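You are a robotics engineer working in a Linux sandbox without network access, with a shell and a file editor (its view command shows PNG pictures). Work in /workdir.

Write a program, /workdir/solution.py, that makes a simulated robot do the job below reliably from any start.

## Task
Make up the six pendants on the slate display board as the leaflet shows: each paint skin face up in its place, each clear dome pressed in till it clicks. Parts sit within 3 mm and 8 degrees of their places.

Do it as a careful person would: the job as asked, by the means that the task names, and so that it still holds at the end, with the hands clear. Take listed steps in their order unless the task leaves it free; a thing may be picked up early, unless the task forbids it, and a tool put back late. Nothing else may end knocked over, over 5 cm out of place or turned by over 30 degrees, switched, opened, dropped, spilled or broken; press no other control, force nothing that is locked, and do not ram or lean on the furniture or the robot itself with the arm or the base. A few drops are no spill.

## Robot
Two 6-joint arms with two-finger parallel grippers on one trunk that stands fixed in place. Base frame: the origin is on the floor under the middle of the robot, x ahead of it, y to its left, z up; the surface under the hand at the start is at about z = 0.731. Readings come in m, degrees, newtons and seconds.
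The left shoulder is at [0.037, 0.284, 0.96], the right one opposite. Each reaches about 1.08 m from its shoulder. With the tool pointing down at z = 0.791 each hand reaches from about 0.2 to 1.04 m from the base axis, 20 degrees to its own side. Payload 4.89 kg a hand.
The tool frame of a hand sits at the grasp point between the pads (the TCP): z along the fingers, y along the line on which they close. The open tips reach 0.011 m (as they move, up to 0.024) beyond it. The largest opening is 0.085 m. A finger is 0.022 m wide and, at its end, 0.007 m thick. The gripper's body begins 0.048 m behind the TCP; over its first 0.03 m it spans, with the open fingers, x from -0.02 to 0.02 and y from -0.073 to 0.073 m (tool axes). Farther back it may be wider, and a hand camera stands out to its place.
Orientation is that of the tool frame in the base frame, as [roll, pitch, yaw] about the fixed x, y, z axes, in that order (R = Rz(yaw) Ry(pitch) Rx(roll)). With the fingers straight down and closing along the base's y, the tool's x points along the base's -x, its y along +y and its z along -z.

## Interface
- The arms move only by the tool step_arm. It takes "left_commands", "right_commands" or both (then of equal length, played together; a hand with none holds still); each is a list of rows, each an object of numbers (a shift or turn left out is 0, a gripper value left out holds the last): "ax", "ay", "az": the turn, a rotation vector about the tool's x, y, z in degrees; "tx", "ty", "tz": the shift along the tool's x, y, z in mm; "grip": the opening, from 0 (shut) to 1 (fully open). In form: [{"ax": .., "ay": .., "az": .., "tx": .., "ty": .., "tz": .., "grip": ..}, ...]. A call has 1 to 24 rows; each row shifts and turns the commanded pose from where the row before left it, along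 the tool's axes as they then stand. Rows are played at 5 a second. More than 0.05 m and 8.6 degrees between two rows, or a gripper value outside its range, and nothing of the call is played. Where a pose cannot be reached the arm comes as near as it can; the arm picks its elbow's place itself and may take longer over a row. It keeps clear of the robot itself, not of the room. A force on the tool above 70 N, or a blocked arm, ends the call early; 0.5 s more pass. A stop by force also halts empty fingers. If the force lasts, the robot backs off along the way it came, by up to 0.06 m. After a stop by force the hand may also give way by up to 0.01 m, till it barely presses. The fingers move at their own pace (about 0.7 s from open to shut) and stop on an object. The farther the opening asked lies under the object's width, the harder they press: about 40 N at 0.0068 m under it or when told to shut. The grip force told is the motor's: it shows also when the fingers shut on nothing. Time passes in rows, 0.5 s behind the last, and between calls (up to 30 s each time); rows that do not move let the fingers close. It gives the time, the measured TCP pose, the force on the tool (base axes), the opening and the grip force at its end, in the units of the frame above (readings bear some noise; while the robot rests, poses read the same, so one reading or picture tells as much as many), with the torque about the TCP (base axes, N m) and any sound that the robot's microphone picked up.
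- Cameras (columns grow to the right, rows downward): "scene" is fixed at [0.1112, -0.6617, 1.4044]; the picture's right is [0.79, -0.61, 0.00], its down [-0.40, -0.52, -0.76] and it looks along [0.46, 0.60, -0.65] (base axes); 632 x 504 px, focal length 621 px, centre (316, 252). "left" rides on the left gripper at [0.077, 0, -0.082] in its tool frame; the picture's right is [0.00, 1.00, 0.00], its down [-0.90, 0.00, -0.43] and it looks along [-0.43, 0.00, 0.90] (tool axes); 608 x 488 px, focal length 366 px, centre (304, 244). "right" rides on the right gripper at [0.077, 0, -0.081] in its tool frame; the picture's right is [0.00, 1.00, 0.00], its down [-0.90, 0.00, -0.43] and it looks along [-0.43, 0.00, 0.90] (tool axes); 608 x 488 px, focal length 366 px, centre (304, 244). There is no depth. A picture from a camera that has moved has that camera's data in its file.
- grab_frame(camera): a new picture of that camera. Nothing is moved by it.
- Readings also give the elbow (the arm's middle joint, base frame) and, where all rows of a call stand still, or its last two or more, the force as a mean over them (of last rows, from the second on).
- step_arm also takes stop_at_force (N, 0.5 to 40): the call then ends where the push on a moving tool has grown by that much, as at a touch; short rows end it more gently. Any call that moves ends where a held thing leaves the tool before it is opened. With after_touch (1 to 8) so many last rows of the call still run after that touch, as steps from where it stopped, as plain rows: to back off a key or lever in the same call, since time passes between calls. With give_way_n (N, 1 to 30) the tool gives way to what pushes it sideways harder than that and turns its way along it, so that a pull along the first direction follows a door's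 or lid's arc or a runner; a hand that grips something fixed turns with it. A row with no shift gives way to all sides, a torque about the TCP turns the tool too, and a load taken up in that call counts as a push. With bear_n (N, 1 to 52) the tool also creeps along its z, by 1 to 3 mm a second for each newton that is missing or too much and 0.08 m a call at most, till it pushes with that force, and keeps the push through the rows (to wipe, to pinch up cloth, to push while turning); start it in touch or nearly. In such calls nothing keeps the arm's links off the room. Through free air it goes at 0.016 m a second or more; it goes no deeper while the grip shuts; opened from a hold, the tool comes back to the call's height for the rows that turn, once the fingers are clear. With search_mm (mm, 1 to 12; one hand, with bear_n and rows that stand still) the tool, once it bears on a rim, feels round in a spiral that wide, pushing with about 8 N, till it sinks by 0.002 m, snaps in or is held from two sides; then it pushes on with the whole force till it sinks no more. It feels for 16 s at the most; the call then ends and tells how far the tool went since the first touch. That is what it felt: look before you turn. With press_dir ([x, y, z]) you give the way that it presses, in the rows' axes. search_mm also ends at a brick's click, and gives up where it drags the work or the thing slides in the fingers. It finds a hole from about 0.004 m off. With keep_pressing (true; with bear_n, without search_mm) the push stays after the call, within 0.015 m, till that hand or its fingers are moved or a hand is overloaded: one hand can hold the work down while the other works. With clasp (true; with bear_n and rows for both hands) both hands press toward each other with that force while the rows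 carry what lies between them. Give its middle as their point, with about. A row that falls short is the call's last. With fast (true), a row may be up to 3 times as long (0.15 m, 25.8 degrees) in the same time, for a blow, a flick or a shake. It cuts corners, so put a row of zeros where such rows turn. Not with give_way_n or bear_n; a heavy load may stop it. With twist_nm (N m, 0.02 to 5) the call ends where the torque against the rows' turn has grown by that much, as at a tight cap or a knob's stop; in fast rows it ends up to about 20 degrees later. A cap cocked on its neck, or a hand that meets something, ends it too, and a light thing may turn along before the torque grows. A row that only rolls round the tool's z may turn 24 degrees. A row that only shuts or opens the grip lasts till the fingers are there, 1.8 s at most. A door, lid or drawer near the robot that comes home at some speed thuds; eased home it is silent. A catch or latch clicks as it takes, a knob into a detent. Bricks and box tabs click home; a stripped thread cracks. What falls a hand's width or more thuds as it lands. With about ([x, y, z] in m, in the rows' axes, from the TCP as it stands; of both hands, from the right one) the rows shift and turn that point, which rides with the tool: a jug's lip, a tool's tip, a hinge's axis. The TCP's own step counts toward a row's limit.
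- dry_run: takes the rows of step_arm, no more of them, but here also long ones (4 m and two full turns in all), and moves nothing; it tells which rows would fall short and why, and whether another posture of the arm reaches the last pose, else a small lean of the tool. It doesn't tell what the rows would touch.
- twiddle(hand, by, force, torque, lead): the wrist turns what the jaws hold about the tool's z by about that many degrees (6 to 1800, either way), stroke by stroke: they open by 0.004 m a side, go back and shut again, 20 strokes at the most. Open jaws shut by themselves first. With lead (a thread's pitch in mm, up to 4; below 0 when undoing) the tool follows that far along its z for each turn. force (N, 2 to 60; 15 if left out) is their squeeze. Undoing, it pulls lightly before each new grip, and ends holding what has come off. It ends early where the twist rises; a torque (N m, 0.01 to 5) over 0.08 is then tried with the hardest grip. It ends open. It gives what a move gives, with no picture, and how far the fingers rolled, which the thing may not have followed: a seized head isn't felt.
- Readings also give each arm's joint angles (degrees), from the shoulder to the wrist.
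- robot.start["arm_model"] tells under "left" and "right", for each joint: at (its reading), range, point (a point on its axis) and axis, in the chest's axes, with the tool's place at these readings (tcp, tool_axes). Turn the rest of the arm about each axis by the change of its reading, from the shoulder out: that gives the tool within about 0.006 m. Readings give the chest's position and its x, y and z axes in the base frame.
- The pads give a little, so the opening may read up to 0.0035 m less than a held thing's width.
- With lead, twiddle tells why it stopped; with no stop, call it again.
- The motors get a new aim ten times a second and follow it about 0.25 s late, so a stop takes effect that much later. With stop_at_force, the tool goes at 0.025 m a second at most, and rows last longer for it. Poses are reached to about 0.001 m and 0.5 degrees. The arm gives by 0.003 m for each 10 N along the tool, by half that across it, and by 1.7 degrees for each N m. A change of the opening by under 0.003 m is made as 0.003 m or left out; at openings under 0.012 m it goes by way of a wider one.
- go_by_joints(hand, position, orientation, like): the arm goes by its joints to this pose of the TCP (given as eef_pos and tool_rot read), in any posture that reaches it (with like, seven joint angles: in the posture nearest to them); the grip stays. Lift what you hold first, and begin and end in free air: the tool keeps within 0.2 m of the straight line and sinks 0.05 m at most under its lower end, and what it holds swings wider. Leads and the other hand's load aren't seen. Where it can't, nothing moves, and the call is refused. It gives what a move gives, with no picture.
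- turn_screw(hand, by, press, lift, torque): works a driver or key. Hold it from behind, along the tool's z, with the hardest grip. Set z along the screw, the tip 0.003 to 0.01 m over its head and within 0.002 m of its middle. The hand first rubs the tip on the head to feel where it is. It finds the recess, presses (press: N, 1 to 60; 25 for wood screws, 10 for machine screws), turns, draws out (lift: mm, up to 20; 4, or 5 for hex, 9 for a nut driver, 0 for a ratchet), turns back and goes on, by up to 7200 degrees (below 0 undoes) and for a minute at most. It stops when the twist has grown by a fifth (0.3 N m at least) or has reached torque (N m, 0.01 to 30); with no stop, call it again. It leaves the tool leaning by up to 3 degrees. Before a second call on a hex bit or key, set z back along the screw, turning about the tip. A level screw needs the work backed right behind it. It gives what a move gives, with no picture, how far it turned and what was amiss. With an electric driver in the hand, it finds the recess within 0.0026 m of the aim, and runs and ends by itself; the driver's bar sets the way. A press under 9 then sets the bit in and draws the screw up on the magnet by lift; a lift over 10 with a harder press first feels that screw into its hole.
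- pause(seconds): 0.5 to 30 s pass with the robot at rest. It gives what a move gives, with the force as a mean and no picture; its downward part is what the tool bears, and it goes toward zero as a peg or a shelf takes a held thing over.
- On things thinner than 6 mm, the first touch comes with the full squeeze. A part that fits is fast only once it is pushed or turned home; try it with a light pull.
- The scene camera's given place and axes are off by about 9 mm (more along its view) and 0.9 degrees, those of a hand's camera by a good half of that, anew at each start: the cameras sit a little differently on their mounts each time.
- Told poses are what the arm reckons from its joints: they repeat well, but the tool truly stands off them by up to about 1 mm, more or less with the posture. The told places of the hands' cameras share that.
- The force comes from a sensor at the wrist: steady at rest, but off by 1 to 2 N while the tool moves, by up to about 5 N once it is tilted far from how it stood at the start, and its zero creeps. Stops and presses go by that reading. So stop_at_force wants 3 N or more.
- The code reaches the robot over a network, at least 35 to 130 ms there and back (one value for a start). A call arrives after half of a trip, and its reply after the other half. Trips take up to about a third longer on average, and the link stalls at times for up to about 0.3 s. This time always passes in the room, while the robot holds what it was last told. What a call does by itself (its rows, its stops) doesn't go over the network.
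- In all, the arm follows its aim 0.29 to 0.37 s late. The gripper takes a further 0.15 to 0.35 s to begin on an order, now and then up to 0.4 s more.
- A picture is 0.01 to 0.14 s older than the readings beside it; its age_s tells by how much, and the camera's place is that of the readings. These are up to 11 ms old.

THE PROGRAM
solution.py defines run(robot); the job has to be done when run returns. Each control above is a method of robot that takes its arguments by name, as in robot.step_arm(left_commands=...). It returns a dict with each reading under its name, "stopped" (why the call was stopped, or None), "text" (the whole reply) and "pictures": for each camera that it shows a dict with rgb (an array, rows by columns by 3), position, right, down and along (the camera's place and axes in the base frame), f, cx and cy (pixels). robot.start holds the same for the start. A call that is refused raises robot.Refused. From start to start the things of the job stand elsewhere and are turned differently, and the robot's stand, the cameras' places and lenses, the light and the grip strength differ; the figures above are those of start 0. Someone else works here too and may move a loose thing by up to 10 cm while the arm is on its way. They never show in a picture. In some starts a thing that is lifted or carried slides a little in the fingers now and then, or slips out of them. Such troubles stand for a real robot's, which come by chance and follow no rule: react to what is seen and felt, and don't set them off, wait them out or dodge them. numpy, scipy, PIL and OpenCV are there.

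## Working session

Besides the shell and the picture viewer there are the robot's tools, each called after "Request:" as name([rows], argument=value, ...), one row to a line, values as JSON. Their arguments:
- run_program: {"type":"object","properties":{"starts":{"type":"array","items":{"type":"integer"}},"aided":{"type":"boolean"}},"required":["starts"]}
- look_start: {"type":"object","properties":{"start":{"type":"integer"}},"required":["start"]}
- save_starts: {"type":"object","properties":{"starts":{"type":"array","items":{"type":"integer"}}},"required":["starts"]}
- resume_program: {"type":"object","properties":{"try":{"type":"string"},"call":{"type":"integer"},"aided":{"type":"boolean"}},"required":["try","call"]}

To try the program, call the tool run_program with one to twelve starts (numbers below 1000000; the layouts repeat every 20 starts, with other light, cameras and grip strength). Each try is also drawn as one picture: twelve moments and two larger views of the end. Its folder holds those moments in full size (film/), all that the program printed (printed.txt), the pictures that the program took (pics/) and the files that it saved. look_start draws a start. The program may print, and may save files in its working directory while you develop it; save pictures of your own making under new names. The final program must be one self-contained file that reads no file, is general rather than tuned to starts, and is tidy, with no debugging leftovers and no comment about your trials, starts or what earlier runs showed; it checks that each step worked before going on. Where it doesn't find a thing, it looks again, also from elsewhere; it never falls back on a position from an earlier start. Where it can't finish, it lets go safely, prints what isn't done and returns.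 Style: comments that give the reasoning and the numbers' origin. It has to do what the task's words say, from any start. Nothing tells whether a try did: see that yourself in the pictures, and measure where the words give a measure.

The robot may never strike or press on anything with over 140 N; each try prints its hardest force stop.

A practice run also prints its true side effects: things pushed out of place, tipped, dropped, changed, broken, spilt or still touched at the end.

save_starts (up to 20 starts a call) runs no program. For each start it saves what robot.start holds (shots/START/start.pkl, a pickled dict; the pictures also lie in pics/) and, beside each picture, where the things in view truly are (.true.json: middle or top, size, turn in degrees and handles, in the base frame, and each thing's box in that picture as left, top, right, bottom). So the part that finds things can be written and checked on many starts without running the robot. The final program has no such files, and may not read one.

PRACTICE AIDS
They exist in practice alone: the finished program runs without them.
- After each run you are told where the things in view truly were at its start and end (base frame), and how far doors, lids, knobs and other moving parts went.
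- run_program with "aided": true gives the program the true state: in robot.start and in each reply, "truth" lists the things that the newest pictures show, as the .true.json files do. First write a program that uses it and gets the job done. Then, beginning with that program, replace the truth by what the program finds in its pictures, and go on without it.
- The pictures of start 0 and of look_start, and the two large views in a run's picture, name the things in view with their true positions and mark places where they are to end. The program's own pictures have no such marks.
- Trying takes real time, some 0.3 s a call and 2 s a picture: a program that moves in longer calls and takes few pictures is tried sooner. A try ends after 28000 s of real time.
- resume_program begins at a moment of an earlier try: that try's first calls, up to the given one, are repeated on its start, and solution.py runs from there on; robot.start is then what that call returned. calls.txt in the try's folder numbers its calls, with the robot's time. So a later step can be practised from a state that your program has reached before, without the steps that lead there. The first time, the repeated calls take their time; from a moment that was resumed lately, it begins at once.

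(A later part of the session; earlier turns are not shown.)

```bash
cd /workdir; cat src/p4.py
```

```text
# ------------------------------------------------------------------ the arms

class Trouble(Exception):
    """A step did not work out; the text says how."""


DOWN = pose(turn=(0, 180, 0))  # fingers down, closing along y, the camera toward -x
OPEN = 85
TOUCH = 4  # the least force that the wrist's sensor tells safely while the tool moves


def between(start, end, yaw=None, stride=45):
    """Poses from start to end, no farther apart than a row may go (50 mm, 8.6 degrees)."""
    yaw = wrapped(yaw_of(end) - yaw_of(start)) if yaw is None else yaw
    rest = offset(flat(0, 0, 0, yaw) @ start, end)[3:]
    shift = end[:3, 3] - start[:3, 3]
    count = int(max(norm(shift) / stride, (abs(yaw) + norm(rest)) / 8.2)) + 1
    path = []
    for share in np.arange(1, count + 1) / count:
        path.append(flat(0, 0, 0, yaw * share) @ start @ pose(turn=rest * share))
        path[-1][:3, 3] = start[:3, 3] + shift * share
    return path


def carried(tools, points):
    """Points of the tool's frame, for each of many tool poses."""
    return np.einsum("nij,kj->nki", tools[:, :3, :3], points) + tools[:, None, :3, 3]


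class Arm:
    """One arm with its gripper and camera."""

    # From the arm model: upper arm, forearm, the wrist's two offsets, and wrist to TCP.
    UPPER, FORE, ASIDE, LINK, HAND = 425, 392, 134, 100, 242

    def __init__(self, robot, name, table):
        self.robot, self.name, self.table, self.other = robot, name, table, None
        self.side = 1 if name == "left" else -1
        self.base = 1000 * np.add(robot.start["chest position"],
                                  robot.start["arm_model"][name]["point"][0])
        self.mount_error, self.calibrated = np.eye(4), False
        self.held, self.in_hand = None, None  # the part in the fingers, and its pose in the tool
        self.parked, self.heard = False, ""
        self.read(robot.start)
        self.aim = self.pose  # rows count from the commanded pose, which is not told
        self.mount = inv(self.pose) @ View(robot.start["pictures"][name], self).told

    def read(self, reply):
        turn = Rotation.from_euler("xyz", reply[self.name + "_tool_rot"], degrees=True)
        self.pose = pose(1000 * np.array(reply[self.name + "_eef_pos"]), turn.as_rotvec(degrees=True))
        self.opening = 1000 * reply[self.name + "_width"]
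        self.heard += str(reply.get("heard") or "")

    def picture(self):
        return View(self.robot.grab_frame(camera=self.name)["pictures"][self.name], self)

    # -- reach and room

    def posture(self, tools):
        """For tool poses: balls that enclose the arm (centres, radii), the margin to the
        limits of its reach, and the hand's yaw counted on through the last joint."""
        axis, up = tools[:, :3, 2], np.array([0, 0, 1.0])
        wrist = tools[:, :3, 3] - self.HAND * axis
        x, y, _ = (wrist - self.base).T
        heading = np.arctan2(y, x) + self.side * np.arcsin(np.minimum(1, self.ASIDE / np.hypot(x, y)))
        ahead = np.c_[np.cos(heading), np.sin(heading), 0 * heading]
        outward = self.side * np.cross(up, ahead)
        link = unit(np.cross(axis, self.side * outward))
        knuckle = wrist - self.LINK * link
        forearm_end = knuckle + self.ASIDE * outward
        out, rise = np.sum((knuckle - self.base) * ahead, axis=1), knuckle[:, 2] - self.base[2]
        span = np.hypot(out, rise)
        lift = np.arctan2(rise, out) + np.arccos(np.clip(
            (self.UPPER ** 2 + span ** 2 - self.FORE ** 2) / (2 * self.UPPER * span), -1, 1))
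        elbow = self.base + self.UPPER * (np.cos(lift)[:, None] * ahead + np.sin(lift)[:, None] * up)
        roll = np.degrees(np.arctan2(np.sum(np.cross(link, tools[:, :3, 0]) * axis, axis=1),
                                     -np.sum(link * tools[:, :3, 0], axis=1)))
        # The elbow neither folded, stretched nor behind the trunk; the last joint within 175.
        margin = np.min([span - 150, 805 - span, self.UPPER * np.cos(lift) + 130,
                         3 * (170 - abs(roll))], axis=0)
        half, tip = self.opening / 2, tip_of(self.opening)
        hand = [(0, 0, -242, 62), (0, 0, -190, 52), (0, 0, -140, 46), (0, 0, -95, 48), (77, 0, -90, 36)]
        hand += [(0, side * y, z, radius) for side in (-1, 1) for y, z, radius in
                 ((50, -62, 28), (half + 12, tip - 42, 19), (half + 6, tip - 12, 14))]
        if self.held:
            hand += [(*corner, 0) for corner in apply(self.in_hand, self.held.shape.hull[::2])]
        hand = np.array(hand)
        links = [(knuckle, 65), (forearm_end, 70), (elbow, 80), (elbow - self.ASIDE * outward, 85)]
        links += [(elbow + share * (forearm_end - elbow), 55) for share in (0.25, 0.5, 0.75)]
        centres = np.hstack([carried(tools, hand[:, :3]), np.stack([at for at, _ in links], axis=1)])
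        return centres, np.r_[hand[:, 3], [r for _, r in links]], margin, np.degrees(heading) + roll

    def room(self, tools, alone=False):
        """For tool poses: how much is to spare, in reach and toward walls, leaflets, the
        table and (unless it will be out of the way) the other arm. Below 0 is too little."""
        centres, radii, margin, _ = self.posture(np.asarray(tools))
        gaps = self.table.room(centres) - radii - 12
        # All but the fingers stays above the finished pendants, which stand 45 mm high.
        gaps = np.minimum(gaps, np.where(radii > 25, centres[..., 2] - self.table.z - radii - 20, np.inf))
        if not alone:
            others, sizes, _, _ = self.other.posture(self.other.pose[None])
            spacing = norm(centres[:, :, None] - others[0], axis=3) - sizes
            gaps = np.minimum(gaps, spacing.min(axis=2) - radii - 15)
        return np.minimum(margin, gaps.min(axis=1))

    def route(self, goal):
        """A free path to a goal: straight, or else by a place where the hand has room to turn."""
        least = min(0, self.room([self.aim])[0] - 3)  # from a tight spot, no tighter
        height = max(self.aim[2, 3], goal[2, 3])
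        places = [np.r_[self.base[:2] + radius * flat(0, 0, 0, self.side * angle)[:2, 0], height + lift]
                  for radius in (400, 520, 640, 760) for angle in range(-75, 31, 15)
                  for lift in (0, 120, 300)]
        places.sort(key=lambda at: norm(at - self.aim[:3, 3]) + norm(at - goal[:3, 3]) + 3 * at[2])
        detours = ([pose(at - end[:3, 3]) @ end for end in (self.aim, goal)] for at in places)
        for stops in itertools.chain([[]], detours):
            stops = np.array([self.aim, *stops, goal])
            yaws, path = self.posture(stops)[3], []
            for start, end, rough in zip(stops, stops[1:], np.diff(yaws)):
                path += between(start, end, rough + wrapped(yaw_of(end) - yaw_of(start) - rough))
            if self.room(path).min() >= least:
                return path
        return None

    # -- moving

    def rows(self, path):
        return [dict(zip(("tx", "ty", "tz", "ax", "ay", "az"), offset(start, end).tolist()))
                for start, end in zip([self.aim, *path], path)]

    def play(self, path, opening=None, **options):
        """Send a path as rows. Returns why it was stopped, or None."""
        for first in range(0, len(path), 24):
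            rows = self.rows(path[first:first + 24])
            if opening is not None and first == 0:
                rows[0]["grip"] = float(opening) / OPEN
            reply = self.robot.step_arm(**{self.name + "_commands": rows}, **options)
            self.read(reply)
            self.aim, self.parked = path[first + len(rows) - 1], False
            if reply["stopped"]:
                self.aim = self.pose
                break
        # Small errors are mostly the servos' scatter, so only a part of them is taken over.
        error = offset(self.aim, self.pose)
        self.aim = nudged(self.aim, error * (0.4 if norm(error) < 1.5 else 1))
        return reply["stopped"]

    def follow(self, path, opening=None):
        """Go along a path through free air, and let the arm settle for a row."""
        stopped = self.play(path + path[-1:], opening)
        if stopped:
            raise Trouble(stopped)
        if norm(offset(path[-1], self.pose)) > 5:
            raise Trouble("the arm fell short of its goal")

    def travel(self, goal, opening=None):
        path = self.route(goal)
        if path is None:
            raise Trouble("there is no free way for the arm")
        self.follow(path, opening)

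    def rise(self, height):
        """Go straight up until the tips are so high above the table."""
        missing = self.table.z + height - apply(self.pose, (0, 0, tip_of(self.opening)))[2]
        if missing > 1:
            self.follow(between(self.aim, raised(self.aim, missing), stride=15))

    def arrive(self, goal, tolerance=0.35):
        """Come to a nearby pose exactly. The joints stick on steps under a millimetre,
        so each try takes a short run-up."""
        for attempt in range(4):
            run_up = pose((2 * (attempt > 0), 0, 4)) @ goal
            self.follow(between(self.aim, run_up, stride=20) + [run_up]
                        + between(run_up, goal, stride=2.5) + [goal])
            if apart(goal, self.pose) < tolerance:
                break

    def lower(self, depth, stride=1.5):
        """Go straight down by depth, or until something is touched; says whether it was."""
        goal = raised(self.aim, -depth)
        stopped = self.play(between(self.aim, goal, stride=stride) + [goal], stop_at_force=TOUCH)
        if stopped and "as was asked" not in stopped:
            raise Trouble(stopped)
        return bool(stopped)

    def grip(self, opening):
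        self.play([self.aim] * 3, opening)

    def park(self):
        """Stand aside, as far out as the walls allow, to leave the table to the other arm."""
        goals = [flat(*self.base[:2], self.table.z + 330, self.side * angle) @ pose((440, 0, 0))
                 @ flat(0, 0, 0, yaw) @ DOWN for angle in range(35, -30, -8) for yaw in (0, 60, -60)]
        for goal, room in zip(goals, self.room(goals)):
            path = self.route(goal) if room > 10 and not self.parked else None
            if path:
                self.follow(path)
                self.parked = True

    # -- looking

    def viewpoint(self, point, distance, yaw, lean):
        """The tool pose that shows a point 13 degrees above the picture's middle, clear of
        the fingers. With no lean, that is nearly straight from above."""
        sight = apply(self.mount, distance * pose(turn=(13, 0, 0))[:3, 2])
        return flat(*point, yaw) @ DOWN @ pose(turn=(0, lean, 0)) @ pose(-sight)

    def viewpoints(self, point, distance, yaw, lean=0, alone=False):
        """The possible poses from which to see a point, those most like the one asked first."""
        options = sorted(itertools.product(range(-180, 180, 15), (-30, -15, 0, 12, 25, 40), (1, 1.3)),
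                         key=lambda o: abs(o[0]) / 8 + abs(o[1] - lean) - min(0, o[1]) + 60 * o[2])
        tools = np.array([self.viewpoint(point, distance * farther, yaw + turn, leaning)
                          for turn, leaning, farther in options])
        return tools[self.room(tools, alone) > 5]

    def look_at(self, point, distance, yaw=None, lean=0):
        """Take a picture of a point, or return None if this arm cannot."""
        yaw = yaw_of(self.aim) if yaw is None else yaw
        for goal in self.viewpoints(point, distance, yaw, lean)[:8]:
            path = self.route(goal)
            if path:
                self.follow(path + [goal], OPEN)
                return self.picture()
        return None

    def calibrate(self, thing):
        """Find how the camera truly sits on the hand, from views of one thing from several
        sides: only the true mount puts it at the same place in all of them."""
        shape, traces, places = thing.shape, [], []
        x, y, _ = thing.pose[:3, 3] - self.base
        values, centre = np.zeros(12), apply(thing.pose, (0, 0, shape.height))
        leeway = np.r_[LEVEL, 5, 5, 5, 0.6, 0.6, 0.6]  # the mount's, as the brief gives it

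        def residuals(v):
            where, error = nudged(thing.pose, v[:6]), nudged(np.eye(4), v[6:])
            return np.concatenate([t.misfit(where, t.view.told @ error) for t in traces] + [v / leeway])

        for turn, lean, distance in ((0, 0, 300), (0, 40, 200), (90, 40, 200), (90, 0, 200),
                                     (0, -15, 200), (-90, 0, 200), (-90, 40, 200)):
            view = self.look_at(centre, distance, np.degrees(np.arctan2(y, x)) + turn, lean)
            if view is None:
                continue
            guess = nudged(thing.pose, values[:6])
            where, score = max((fit([view], shape.edges, view.slid(guess, rise), FREE, 18)
                                for rise in (0, -6, 6, -12, 12)), key=SCORE)
            if score > 0.55:
                traces.append(Trace(view, shape.edges, where))
                values = improve(residuals, improve(residuals, values))
                self.mount_error = nudged(np.eye(4), values[6:])
        scatter = 0.3 * norm(residuals(values)) / np.sqrt(40 * max(1, len(traces)))
        if len(traces) < 5 or scatter > 1.2:
            self.mount_error = np.eye(4)
            raise Trouble(f"the views of the {shape.name} do not agree")
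        thing.pose, self.calibrated = nudged(thing.pose, values[:6]), True
```

```bash
cd /workdir; cat src/p5.py
```

```text
# ------------------------------------------------------------------- the job

# How far above its foot the tips hold a part: a little more than it sinks into its seat.
# A skin is too thin for that; it is let go in the bezel's mouth and drops the last 8 mm.
BITE = {STRIP: 6.5, BEZEL: 5.5, SKIN: 0.2, DOME: 5}
# How far under its width the grip is asked to close: 7 gives the full force.
SQUEEZE = {STRIP: 7, BEZEL: 7, SKIN: 4, DOME: 7}
CARRY = 62  # height of the tips on the way: clear of the pendants, yet no great fall


def grasp(shape, yaw, lean, along):
    """A tool pose in the part's frame. A leaning hand holds with the lower corner of its pads."""
    inset = 10 * np.sqrt(abs(lean) / 45)
    height = BITE[shape] + (10 - inset) * np.sin(np.radians(abs(lean)))
    return (flat(along, 0, height, yaw) @ DOWN @ pose(turn=(0, lean, 0))
            @ pose((np.sign(lean) * inset, 0, -tip_of(shape.width))))


class Seat:
    """A place that the leaflet shows a part in."""

    def __init__(self, name, shape, parent, local, colour=None):
        self.name, self.shape, self.colour = name, shape, colour
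        self.parent, self.local = parent, local
        self.part, self.tries = None, 0

    @property
    def holder(self):
        return self.parent.part

    @property
    def yaw(self):
        return self.parent.yaw if self.parent else yaw_of(self.part.pose)

    @property
    def pose(self):
        return flat(*apply(self.holder.pose, self.local[:3, 3]), self.yaw)

    @property
    def depth(self):
        return self.holder.shape.height - self.local[2, 3]

    def choices(self):
        """The poses that fill it; only a dome may be turned at will."""
        return [self.pose @ flat(0, 0, 0, yaw) for yaw in range(0, 360, 30 if self.shape is DOME else 360)]


class Transfer:
    """The best way for one arm to take a part to one of some places, and what it costs."""

    def __init__(self, arm, part, places):
        shape, table = part.shape, arm.table
        self.arm, self.part = arm, part
        options = np.array(list(itertools.product(
            range(0, 360, 15 if shape.round else 180), (0, 8, -8, 16, -16, 28, -28, 40),
            (0,) if shape.round else (0, 25, -25, 50, -50))))
        grasps = np.array([grasp(shape, *option) for option in options])
        picks = part.pose @ grasps
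        # The fingers' outsides, opened by 3 mm a side, at the grip and on the way down to it.
        half, tip = shape.width / 2 + 3, tip_of(shape.width)
        fingers = carried(picks, [(x, side * (half + y), tip - z) for side in (-1, 1)
                                  for x in (-11, -4, 4, 11)
                                  for y, z in ((0, 0), (7, 0), (14, 10), (16, 25), (25, 42))])
        fingers = np.hstack([fingers + (0, 0, rise) for rise in (0.8, 10)])
        gaps = np.full(len(options), 12.0)
        for thing in table.things:
            if thing is not part and thing.beside(part.pose[None, :3, 3]) < 110:
                points = fingers.reshape(-1, 3)
                # A finger that stays above a thing is not in its way, however near.
                distance = np.where(apply(inv(thing.pose), points)[:, 2] > thing.shape.height,
                                    12, thing.distance(points))
                gaps = np.minimum(gaps, distance.reshape(len(options), -1).min(axis=1))
        turns = arm.posture(picks)[3]
        cost = (self.cramp(picks) + abs(options[:, 1]) + 0.3 * abs(options[:, 2]) + 1.5 * (12 - gaps)
                + np.where(gaps < 0.5, np.inf, 0) + 100 * abs(picks[:, 2, 1])
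                + 0.02 * abs(turns - arm.posture(arm.aim[None])[3])
                # After a failure, the hand tries from another side.
                + 4 * (part.failures > 0) * np.cos(np.radians(2 * turns + 137 * part.failures)))
        costs = [cost + self.cramp(place @ grasps) + 0.01 * abs(arm.posture(place @ grasps)[3] - turns)
                 for place in places]
        self.choice, best = np.unravel_index(np.argmin(costs), np.shape(costs))
        self.cost, self.place, self.grasp = np.min(costs), places[self.choice], grasps[best]
        self.opening = shape.width + 6 + min(8, max(0, gaps[best] - 2))

    def cramp(self, tools):
        """A cost for working at these poses: none with ample room, endless without any."""
        room = np.minimum(*(self.arm.room(raised(tools, rise), alone=True) for rise in (0, 50)))
        return np.where(room < 2, np.inf, 0.1 * np.maximum(0, 30 - room))


class Job:
    """The leaflet's steps, and the skills that they take."""

    TRIES = 10  # rounds for one seat before it is given up

    def __init__(self, robot):
        self.robot, self.table = robot, Table()
        self.arm, other = Arm(robot, "left", self.table), Arm(robot, "right", self.table)
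        self.arm.other, other.other = other, self.arm
        self.board = Seat("board", BOARD, None, None)
        strips = [Seat(f"{row} strip", STRIP, self.board, recess)
                  for row, recess in zip(("upper", "lower"), RECESSES)]
        bezels, skins, domes = [], [], []
        for strip, colours in zip(strips, COLOURS):
            for pocket, colour in zip(POCKETS, colours):
                bezels.append(Seat(f"bezel of the {colour} pendant", BEZEL, strip, pocket))
                skins.append(Seat(f"{colour} skin", SKIN, bezels[-1], SKIN_SEAT, colour))
                domes.append(Seat(f"dome of the {colour} pendant", DOME, bezels[-1], DOME_SEAT))
        self.seats = strips + bezels + skins + domes

    # -- getting to know the table

    def survey(self):
        """Look round from above the start, where there is room, then find the board."""
        table, views = self.table, []
        for arm in (self.arm, self.arm.other):
            arm.travel(flat(arm.aim[0, 3] - 60, arm.aim[1, 3], table.z + 410) @ DOWN, OPEN)
            home = arm.aim[:3, 3]
            for yaw, lean in ((0, 25), (0, -20), (arm.side * 80, 0), (0, 0)):
                path = between(arm.aim, flat(*home, yaw) @ DOWN @ pose(turn=(0, lean, 0)))
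                if arm.room(path).min() >= min(0, arm.room([arm.aim])[0] - 3):
                    arm.follow(path + path[-1:])
                views.append(arm.picture())
        self.map(views)
        further = self.sweep(self.arm.aim[:3, 3], 800, 470)
        while not (table.all(BOARD) and table.leaflets):
            views.append(next(further, None))
            if views[-1] is None:
                raise Trouble("the board and its leaflet were not found")
            self.map(views[-1:])
        table.surveyed, self.board.part = True, table.all(BOARD)[0]
        self.use(self.arm)
        # With the true height and camera, the same pictures give a better map.
        table.z = self.board.part.pose[2, 3]
        table.seen[:] = table.green[:] = False
        self.map(views)
        for view in views:
            table.spot_round(view)
        # Board and rest look the same both ways round; "up" is the way toward the leaflet.
        for thing in table.all(BOARD) + table.all(REST):
            backward = thing.pose[:3, 1] @ table.frame[:3, 0] < 0
            thing.pose = flat(*thing.pose[:2, 3], table.z, yaw_of(thing.pose) + 180 * backward)

    def map(self, views):
        for view in views:
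            self.table.chart(view)
            self.table.spot_large(view)
        self.table.find_leaflets()

    def switch_to(self, arm):
        arm.other.park()
        self.arm = arm

    def use(self, arm):
        """Let this arm work, after calibrating it on the best thing that it can get round."""
        self.switch_to(arm)
        for attempt in range(4):
            if arm.calibrated:
                return
            things = [thing for shape in (BOARD, STRIP, SKIN, BEZEL, DOME)
                      for thing in self.table.all(shape)
                      if not any(seat.part and seat.holder is thing for seat in self.seats)
                      and not (thing.seated and shape is DOME)]
            things.sort(key=lambda thing: max(200, abs(norm(thing.pose[:2, 3] - arm.base[:2]) - 600)))
            try:
                anchor = things[attempt // 2 % len(things)]
                arm.calibrate(anchor)
            except Trouble:
                self.look(anchor.pose[:3, 3], 350)
        if not arm.calibrated:
            raise Trouble(f"the {arm.name} camera could not be calibrated")

    def look(self, point, distance, yaw=None):
        view = self.arm.look_at(point, distance, yaw)
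        if view is None:
            raise Trouble("the hand cannot get a view of the place")
        self.table.spot(view, large=distance > 240)
        return view

    def sweep(self, centre, radius, distance):
        """Views that cover the table round a point, working outward, by whichever arm can."""
        points = [point for point in self.table.lattice(0.6 * distance, 0.25 * distance)
                  if norm((point - centre)[:2]) < radius] or [centre]
        for arm in (self.arm, self.arm.other):
            pending, points = points, []
            while pending:
                pending.sort(key=lambda at: norm((at - centre)[:2]) + norm((at - arm.aim[:3, 3])[:2]))
                point, view = pending.pop(0), None
                if len(arm.viewpoints(point, distance, 0, alone=True)):
                    self.switch_to(arm)
                    view = arm.look_at(point, distance)
                if view:
                    yield view
                else:
                    points.append(point)

    def find(self, seat):
        """A loose part for a seat: the nearest that is known, else one searched for, first
        round the place where one went missing, then everywhere, then from closer up."""
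        views = itertools.chain(*(self.sweep(self.missed, radius, distance) for radius, distance in
                                  ((0, 320), (260, 300), (750, 380), (750, 240))))
        while True:
            parts = [part for part in self.table.all(seat.shape)
                     if not part.seated and part.colour == seat.colour]
            if parts:
                return min(parts, key=lambda part: apart(part.pose, seat.pose) * (1 + part.failures))
            view = next(views, None)
            if view is None:
                seat.tries += self.TRIES // 2
                raise Trouble("no such part was found")
            self.table.spot(view)

    # -- taking a part

    def plan(self, part, seat):
        """The transfer to make next, and whether it ends in the seat. If no arm can do that
        in one grip, or the part's tilt is unsure, it first goes to a free spot."""
        arms = (self.arm, self.arm.other)
        # Glass shows no tilt, so a dome across an edge is first laid flat.
        if part.shape is not DOME or len(self.table.resting_poses(DOME, part.pose)) == 1:
            own, other = (Transfer(arm, part, seat.choices()) for arm in arms)
            best = own if own.cost < other.cost + 8 else other
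            if best.cost < 42:
                return best, True
        front = self.board.part.pose[:3, 3] - 120 * self.table.frame[:3, 0]
        spots = sorted(self.table.free_spots(part),
                       key=lambda at: norm(at - front) + 0.7 * norm(at - part.pose[:3, 3]))
        for spot in spots[:60:3]:
            places = [flat(*spot, yaw) for yaw in range(0, 360, 60)]
            for arm in arms:
                transfer = Transfer(arm, part, places)
                there = Thing(part.shape, transfer.place)
                if transfer.cost < np.inf and apart(there.pose, part.pose) > 60 and any(
                        Transfer(taker, there, seat.choices()).cost < 30 for taker in arms):
                    return transfer, False
        raise Trouble("neither hand can get at the part")

    def examine(self, transfer):
        """Look closely at a part from above, and make sure that it is still there."""
        part = transfer.part
        self.missed = apply(part.pose, (0, 0, part.shape.height))
        yaw = yaw_of(part.pose @ transfer.grasp)
        view = self.look(self.missed, 190 if part.shape.round else 290, yaw)
        if part not in self.table.things or norm(part.pose[:2, 3] - self.missed[:2]) > 30:
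            raise Trouble("the part is no longer where it was seen")
        if part.shape is SKIN:
            self.orient(part, view)
        return view

    def orient(self, skin, view):
        """Give a skin's pose the turn of its marbling. On the rest, that stands as in the
        leaflet; anywhere else, it is compared with how it looked there."""
        if skin.pattern is None:
            rests = self.table.all(REST)
            yaw = yaw_of(rests[0].pose) if rests else yaw_of(self.table.frame) - 90
            skin.pose = skin.pose @ flat(0, 0, 0, yaw - yaw_of(skin.pose))
            skin.pattern = pattern_of(view, skin.pose)
        else:
            likeness = np.fft.irfft((pattern_of(view, skin.pose) * skin.pattern.conj()).sum(axis=0), 360)
            skin.pose = skin.pose @ flat(0, 0, 0, np.argmax(likeness))

    def pick(self, transfer, view):
        arm, part, shape = self.arm, transfer.part, transfer.part.shape
        arm.travel(raised(part.pose @ transfer.grasp, 38), OPEN)
        where, score = self.table.measure([arm.picture(), view], shape, part.pose)
        if score < 0.4:
            raise Trouble("the part looks different from close by")
        part.pose = where
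        goal, above = where @ transfer.grasp, shape.height - BITE[shape] + 3
        arm.grip(transfer.opening)
        arm.arrive(raised(goal, above), 0.7)
        arm.lower(above, 3)
        if arm.pose[2, 3] - goal[2, 3] > 2:
            raise Trouble("the fingers met something on the way down")
        where, score = fit([arm.picture()], shape.edges, where, LYING)
        if score < 0.35:
            raise Trouble("the part is not between the fingers")
        arm.grip(shape.width - SQUEEZE[shape])
        arm.held, arm.in_hand = part, inv(arm.pose) @ where
        arm.in_hand[1, 3] = 0  # the pads have centred it
        if not self.holding():
            raise Trouble("the fingers did not close on the part")
        arm.rise(CARRY)
        self.check_hold()

    def holding(self):
        return abs(self.arm.opening - self.arm.held.shape.width) < 2.2

    def check_hold(self):
        """Measure how the part sits in the fingers, where it may slide and swing. Returns
        the view with the part masked, for measuring what is below."""
        arm, part = self.arm, self.arm.held
        if not self.holding():
            raise Trouble("the part has slipped out")
        view, expected = arm.picture(), arm.pose @ arm.in_hand
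        where, score = fit([view], part.shape.edges, expected, np.array([3, 3, 0.4, 0.3, 0.3, 0.5]))
        if score < 0.8:
            swings = [pose((0, 0, 20)) @ pose(turn=(0, angle, 0)) @ pose((0, 0, drop - 20))
                      for angle in (0, 8, -8, 18, -18) for drop in (0, 3)]
            slipped = max((fit([view], part.shape.edges, arm.pose @ swing @ arm.in_hand,
                               np.array([5, 5, 3, 5, 5, 1]), 16) for swing in swings), key=SCORE)
            if slipped[1] > score + 0.1:
                where, score = slipped
        if score > 0.42:
            arm.in_hand = inv(arm.pose) @ where
        part.pose = arm.pose @ arm.in_hand
        return view.without([part])

    # -- putting it down

    def carry(self, place, aside=0):
        """Bring the held part over a place, or so far beside it toward the camera's side."""
        arm = self.arm
        for share in (1, 0.5, 0):
            goal = place @ inv(arm.in_hand)
            goal[:2, 3] += share * aside * unit(goal[:2, 0])
            goal[2, 3] += self.table.z + CARRY - BITE[arm.held.shape] - place[2, 3]
            if arm.room([goal])[0] > 0:
                break
        arm.travel(goal)
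        arm.follow([goal])

    def release(self):
        arm, part = self.arm, self.arm.held
        part.pose, arm.held = arm.pose @ arm.in_hand, None
        arm.grip(part.shape.width + 6)
        arm.rise(CARRY)

    def lay_down(self, place):
        """Set the held part on the bare table."""
        arm, part = self.arm, self.arm.held
        self.carry(place)
        self.check_hold()
        arm.follow(between(arm.aim, raised(place @ inv(arm.in_hand), 26), stride=20))
        arm.lower(28, 3)
        self.release()
        part.pose = place

    def locate_holder(self, seat, view):
        """Measure what the seat is part of; says whether it is where it should be."""
        holder = seat.holder
        edges, others = holder.shape.edges, []
        if holder.shape is BEZEL:
            edges = edges[edges[:, 2] == BEZEL.height]  # the rest is hidden by pocket and skin
        else:
            others = [other.part for other in self.seats if other.part and other.holder is holder]
        where, score = fit([view.without(others)], edges, holder.pose, LYING * (1, 1, 0.5, 1, 1, 1), 7)
        if score > 0.5:
            holder.pose = flat(*where[:3, 3], seat.yaw if holder.shape is BEZEL else yaw_of(where))
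        return score > 0.5

    def insert(self, seat, choice):
        """Lower the held part into its seat and let go."""
        arm, shape = self.arm, seat.shape
        # From a little aside, the camera sees past a round part, or to the end of a recess.
        self.carry(seat.choices()[choice], -32 if shape.round else 45)
        if not self.locate_holder(seat, self.check_hold()):
            raise Trouble(f"the {seat.holder.shape.name} is not where it was")
        self.carry(seat.choices()[choice])
        above = seat.depth + 4
        # Seats have 0.6 mm of play or more, so probes 1 mm apart cannot all miss.
        for shift in ((0, 0), (0, 0), (1, 0), (-1, 0), (0, 1), (0, -1), (2, 0), (-2, 0)):
            for _ in range(3):
                before = arm.in_hand
                goal = seat.choices()[choice] @ inv(before) @ pose((*shift, 0))
                arm.arrive(raised(goal, above))
                self.check_hold()
                if norm(offset(before, arm.in_hand)[:2]) < 0.5:
                    break
            arm.lower(6 if shape is SKIN else above + 1)
            sunk = seat.holder.top - (arm.pose @ arm.in_hand)[2, 3]
            if sunk > 1.8 or shape is SKIN:
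                break
        self.release()

    def sits(self, seat, part):
        """Look from above whether a part is in its seat, well within 3 mm and 8 degrees."""
        view = self.arm.look_at(seat.pose[:3, 3], 190 if part.shape.round else 290)
        if view is None:
            raise Trouble("the hand cannot get a view of the seat")
        part.pose = seat.pose
        self.locate_holder(seat, view.without([] if part.shape is SKIN else [part]))
        where, score = fit([view], part.shape.edges, seat.pose, LYING)
        error = offset(seat.pose, where)
        part.pose = flat(*where[:2, 3], seat.pose[2, 3], yaw_of(where))
        return score > 0.55 and norm(error[:2]) < 1.6 and abs(error[2]) < 2 and abs(error[5]) < 6

    def gather(self, seat):
        """Push a skin or dome that hangs on the rim into the mouth: the fingers close on
        the bezel's axis just above the rim, from two directions."""
        arm, width = self.arm, seat.shape.width + 0.6
        for yaw in (45, -45):
            self.stand_over(seat, seat.holder.top + 0.8 + tip_of(width), (seat.yaw + yaw, seat.yaw + yaw + 180), 62)
            arm.lower(10, 2)
            arm.grip(width)
            arm.grip(width + 10)
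            arm.rise(CARRY)

    def stand_over(self, seat, z, yaws, opening):
        """Bring the upright hand onto a seat's axis, with the TCP 10 mm above height z."""
        arm = self.arm
        goals = [flat(*seat.pose[:2, 3], z + 10, yaw) @ DOWN for yaw in yaws]
        goals = [goal for goal, room in zip(goals, arm.room(goals)) if room > 0]
        if not goals:
            raise Trouble("the hand cannot stand upright over the seat")
        goal = min(goals, key=lambda goal: np.ptp(arm.posture(np.array([goal, arm.aim]))[3]))
        arm.travel(raised(goal, max(0, self.table.z + CARRY + tip_of(opening) - goal[2, 3])))
        arm.grip(opening)
        arm.arrive(goal, 0.8)

    def press(self, seat):
        """Press a dome home with the shut fingertips; says whether it clicked."""
        arm = self.arm
        home = seat.pose[2, 3] + DOME.height + tip_of(0)
        self.stand_over(seat, home, yaw_of(arm.aim) + np.arange(0, 360, 30), 0)
        # In the mouth a dome stands 1.5 mm proud; on the rim it would be 4.7.
        if arm.lower(13) and arm.pose[2, 3] - home < 3.2:
            for force in (14, 26, 38, 52):  # push fits take up to 45 N
                if force > 14 and "snap" in arm.heard:
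                    break
                arm.play([arm.aim] * 6, bear_n=force)
            # The arm has yielded by about 0.5 mm for each newton, which is taken back first.
            arm.play(between(arm.aim, raised(arm.aim, 36), stride=12) + [raised(arm.aim, 36)])
        arm.rise(CARRY)
        return "snap" in arm.heard

    # -- the loop

    def fill(self, seat):
        """One round for a seat: fetch a part and put it in, or at least nearer."""
        part = self.part = self.find(seat)
        transfer, direct = self.plan(part, seat)
        for _ in range(3):
            self.use(transfer.arm)
            view = self.examine(transfer)
            transfer, direct = self.plan(part, seat)
            if transfer.arm is self.arm:
                break
        self.pick(transfer, view)
        if not direct:
            self.lay_down(transfer.place)
            return
        self.arm.heard = ""
        self.insert(seat, transfer.choice)
        for last in (seat.shape in (STRIP, BEZEL), True):
            if self.press(seat) if seat.shape is DOME else self.sits(seat, part):
                seat.part, part.seated = part, True
                return
            if last:
                raise Trouble("the part does not sit in its seat")
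            self.gather(seat)

    def recover(self):
        """After trouble, empty the hand safely and take a fresh look at the work."""
        arm, part = self.arm, self.arm.held
        if part and self.holding():
            arm.rise(CARRY)
            places = [flat(*spot, yaw_of(arm.pose @ arm.in_hand)) for spot in self.table.free_spots(part)]
            places = [place for place in places if arm.room([place @ inv(arm.in_hand)])[0] > 20]
            if places:
                self.lay_down(min(places, key=lambda place: apart(place, arm.pose)))
            else:
                arm.lower(CARRY, 3)
        if arm.held:
            self.release()
            part.pose = flat(*part.pose[:2, 3], self.table.z, yaw_of(part.pose))
        arm.rise(CARRY)
        if part:
            self.missed = part.pose[:3, 3]
            self.look(self.missed, 320)

    def next_seat(self):
        """The first open seat in the leaflet's order that has all its parts under it."""
        for index, seat in enumerate(self.seats):
            under = [other for other in self.seats[:index] if other.shape is SKIN and other.parent is seat.parent]
            if not seat.part and seat.tries < self.TRIES and all(other.part for other in under + [seat.parent]):
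                return seat
        return None

    def attempt(self, step, *arguments):
        """Run a step; says whether it went through."""
        try:
            step(*arguments)
        except (Trouble, self.robot.Refused) as trouble:
            print("Trouble:", trouble)
            return False
        return True

    def work(self):
        if any(self.attempt(self.survey) for _ in range(2)):
            self.missed = self.board.part.pose[:3, 3]
            while seat := self.next_seat():
                seat.tries, self.part = seat.tries + 1, None
                if not self.attempt(self.fill, seat):
                    if self.part:
                        self.part.failures += 1
                    any(self.attempt(self.recover) for _ in range(3))
        self.attempt(self.arm.rise, 150)
        missing = [seat.name for seat in self.seats if not seat.part]
        print("Not done: " + ", ".join(missing) if missing else "All six pendants are made up.")


def run(robot):
    Job(robot).work()
```

```bash
cd /workdir; cat src/dbg.py dev/build.sh dev/off.py dev/mont.py
```

```text
import pickle,time,sys,traceback
LOG=open('log.txt','w');SH=[];ST={'t':0,'t0':time.time()}
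def log(*a): print('%6.1f'%ST['t'],*a,file=LOG,flush=True)
np.set_printoptions(precision=2,suppress=True,linewidth=220)
def P(w): return '(%.1f %.1f %.1f y%.1f t%.1f)'%(*w[:3,3],yaw_of(w),tilt_of(w))
def pic(self):
    r=self.robot.grab_frame(camera=self.name);p=r["pictures"][self.name];ST['truth']=r.get('truth') or []
    d=dict(p,hand=self.name,tcp=(self.pose[:3,3]/1000,self.pose[:3,:3]),width=self.opening/1000,cal=offset(np.eye(4),self.mount_error),calibrated=self.calibrated,truth=r.get('truth'),z=self.table.z,
           things=[(t.shape.name,t.pose.copy(),t.colour,t.seated) for t in self.table.things],held=self.held and (self.held.shape.name,self.in_hand.copy()),
           frame=(self.table.frame,self.table.low,self.table.high,self.table.leaflets))
    d['why']='/'.join(f.name for f in traceback.extract_stack()[-5:-1] if f.name not in('w','attempt','work','look_at','<genexpr>'))
    with open('shots.pkl','ab') as f: pickle.dump(d,f)
    SH.append(0);v=View(p,self);v.idx=len(SH)-1
    return v
Arm.picture=pic
def near(w,name):
    o=[]
    for t in ST.get('truth',[]):
        if 'centre' in t and name in t['name']:
            c=np.array(t['centre'])*1000
            if name=='bezel': c=c-apply(flat(0,0,0,t['yaw']),(0,4.8,0))
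            if norm(c[:2]-w[:2,3])<20: o.append('TRUE d(%.1f %.1f) foot%.0f y%d t%d'%(*(w[:2,3]-c[:2]),t['foot_top_z'][0]*1000,t['yaw'],t['tilt']))
    return ' '.join(o)
def wrap(cls,name,post):
    f=getattr(cls,name)
    def w(*a,**k):
        r=f(*a,**k);m=post(r,*a,**k)
        if m: log(name,m)
        return r
    setattr(cls,name,w)
_fit=fit;FITS=[]
def fit(*a,**k):
    r=_fit(*a,**k);FITS.append(r);del FITS[:-40];return r
def rd(r,s,rep):
    ST['t']=rep['time'];ST['F']=rep[s.name+'_ft_force']
    st=rep.get('stopped')
    if rep.get('heard') or (st and 'as was asked' not in st): return '%s %s F%s'%(rep.get('heard'),st,ST['F'])
wrap(Arm,'read',rd)
wrap(Arm,'calibrate',lambda r,s,t:'%s %s on %s %s %s'%(s.name,offset(np.eye(4),s.mount_error),t.shape.name,P(t.pose),near(t.pose,t.shape.name)))
wrap(Arm,'lower',lambda r,s,*a:'touch %s tips %.1f'%(r,apply(s.pose,(0,0,tip_of(s.opening)))[2]-s.table.z)+(' foot %.1f'%((s.pose@s.in_hand)[2,3]-s.table.z) if s.held else ''))
wrap(Job,'survey',lambda r,s:'z %.1f '%s.table.z+' '.join('%s(%d,%d)'%(t.colour or t.shape.name,*t.pose[:2,3]) for t in s.table.things))
wrap(Job,'find',lambda r,s,seat:'=== %s try %d #%d %s'%(seat.name,seat.tries,len(SH),P(r.pose)))
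wrap(Job,'examine',lambda r,s,t:'#%d %s %s'%(r.idx,P(t.part.pose),near(t.part.pose,t.part.shape.name)))
wrap(Table,'measure',lambda r,s,v,sh,*a,**k:len(v)>1 and '#%d %s %.2f %s'%(v[0].idx,P(r[0]),r[1],near(r[0],sh.name)))
_pick=Job.pick
def pick(s,t,*a):
    log('pick',t.arm.name,'cost %.1f open %.0f tool'%(t.cost,t.opening),P(t.part.pose@t.grasp),'->',P(t.place@t.grasp));return _pick(s,t,*a)
Job.pick=pick
_ch=Job.check_hold
def ch(s,*a):
    b=s.arm.in_hand.copy();FITS.clear();r=_ch(s,*a);h=s.arm.in_hand
    log('hold #%d w%.1f'%(r.idx,s.arm.opening),'at',h[:3,3],'d',h[:3,3]-b[:3,3],'rot',b[:3,:3]@offset(b,h)[3:],'sc %.2f %.2f'%(FITS[0][1],max(f[1] for f in FITS)));return r
Job.check_hold=ch
wrap(Job,'locate_holder',lambda r,s,seat,v:'#%d %s %.2f %s'%(v.idx,P(FITS[-1][0]),FITS[-1][1],near(FITS[-1][0],seat.holder.shape.name)))
wrap(Job,'sits',lambda r,s,seat,p:'%s #%d %s %.2f %s'%(r,len(SH)-1,offset(seat.pose,FITS[-1][0]),FITS[-1][1],near(p.pose,p.shape.name)))
wrap(Job,'press',lambda r,s,seat:str(r))
wrap(Job,'gather',lambda r,s,seat:'GATHERED')
wrap(Job,'lay_down',lambda r,s,p:'LAID '+P(p))
_print=print
def print(*a,**k):
    if 'file' not in k: log('PRINT #%d'%len(SH),*a)
    _print(*a,**k)
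def run(robot):
    try: Job(robot).work()
    except BaseException: log(traceback.format_exc());raise
    finally: log('END real %.0f cpu %.0f pics %d'%(time.time()-ST['t0'],time.process_time(),len(SH)))
#!/bin/bash
# usage: build.sh [extra files...]
cd /workdir; cat src/p[0-9].py > dev/sol.py; cat dev/sol.py "$@" > solution.py
import pickle,sys,time
from sol import *
from mont import mont
np.set_printoptions(precision=2,suppress=True,linewidth=170)
cv2.setNumThreads(1)
class FA:
    def __init__(s,cal=np.zeros(6),c=False): s.mount_error=pose(cal[:3],cal[3:]);s.calibrated=c
def mk(s,a):
    a.pose=pose(s['tcp'][0]*1000);a.pose[:3,:3]=s['tcp'][1];a.opening=s['width']*1000
    return View(s,a)
def draw(v,items,sc=1,box=None,mask=True,gain=1.3):
    im=np.clip(v.rgb*gain,0,255).astype(np.uint8)
    if mask: im[cv2.morphologyEx(v.clear,cv2.MORPH_GRADIENT,np.ones((2,2),np.uint8))>0]=(0,120,255)
    im=cv2.resize(im,None,fx=sc,fy=sc,interpolation=cv2.INTER_CUBIC)
    for e,w,*lab in items:
        t=Trace(v,e,w)
        if not t.usable: continue
        uv=v.project(apply(w,t.points))
        for u,k in zip(uv,t.weights): cv2.circle(im,tuple(np.round((u+.5)*sc-.5).astype(int)),1 if sc>1 else 0,(255,0,0) if k<.4 else (255,255,0),-1)
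        if lab: cv2.putText(im,lab[0],tuple((uv.mean(0)*sc+[-20,-18]).astype(int)),0,.4,(255,80,255),1)
    if box:
        c=(v.project(apply(items[0][1],[[0,0,5]]))[0]*sc).astype(int);im=np.pad(im,((box,box),(box,box),(0,0)))[max(0,c[1]):c[1]+2*box,max(0,c[0]):c[0]+2*box]
    return im
import sys,pickle,numpy as np,cv2
def mont(ims,cols,out,sc=1):
    ims=[cv2.resize(i,None,fx=sc,fy=sc,interpolation=cv2.INTER_CUBIC if sc>1 else cv2.INTER_AREA) for i in ims]
    ims=[i if i.ndim==3 else np.dstack([i]*3) for i in ims]
    H=max(i.shape[0] for i in ims);W=max(i.shape[1] for i in ims)
    ims=[np.pad(i,((0,H-i.shape[0]),(0,W-i.shape[1]),(0,0))) for i in ims]
    while len(ims)%cols: ims.append(np.zeros_like(ims[0]))
    cv2.imwrite(out,np.clip(np.vstack([np.hstack(ims[i:i+cols]) for i in range(0,len(ims),cols)]),0,255).astype(np.uint8)[...,::-1])
if __name__=='__main__':
    S=pickle.load(open(sys.argv[1]+'/shots.pkl','rb'))
    mont([S[int(i)]['rgb'][::-1,::-1] for i in sys.argv[5:]],int(sys.argv[3]),'pics/'+sys.argv[2]+'.png',float(sys.argv[4]))
```

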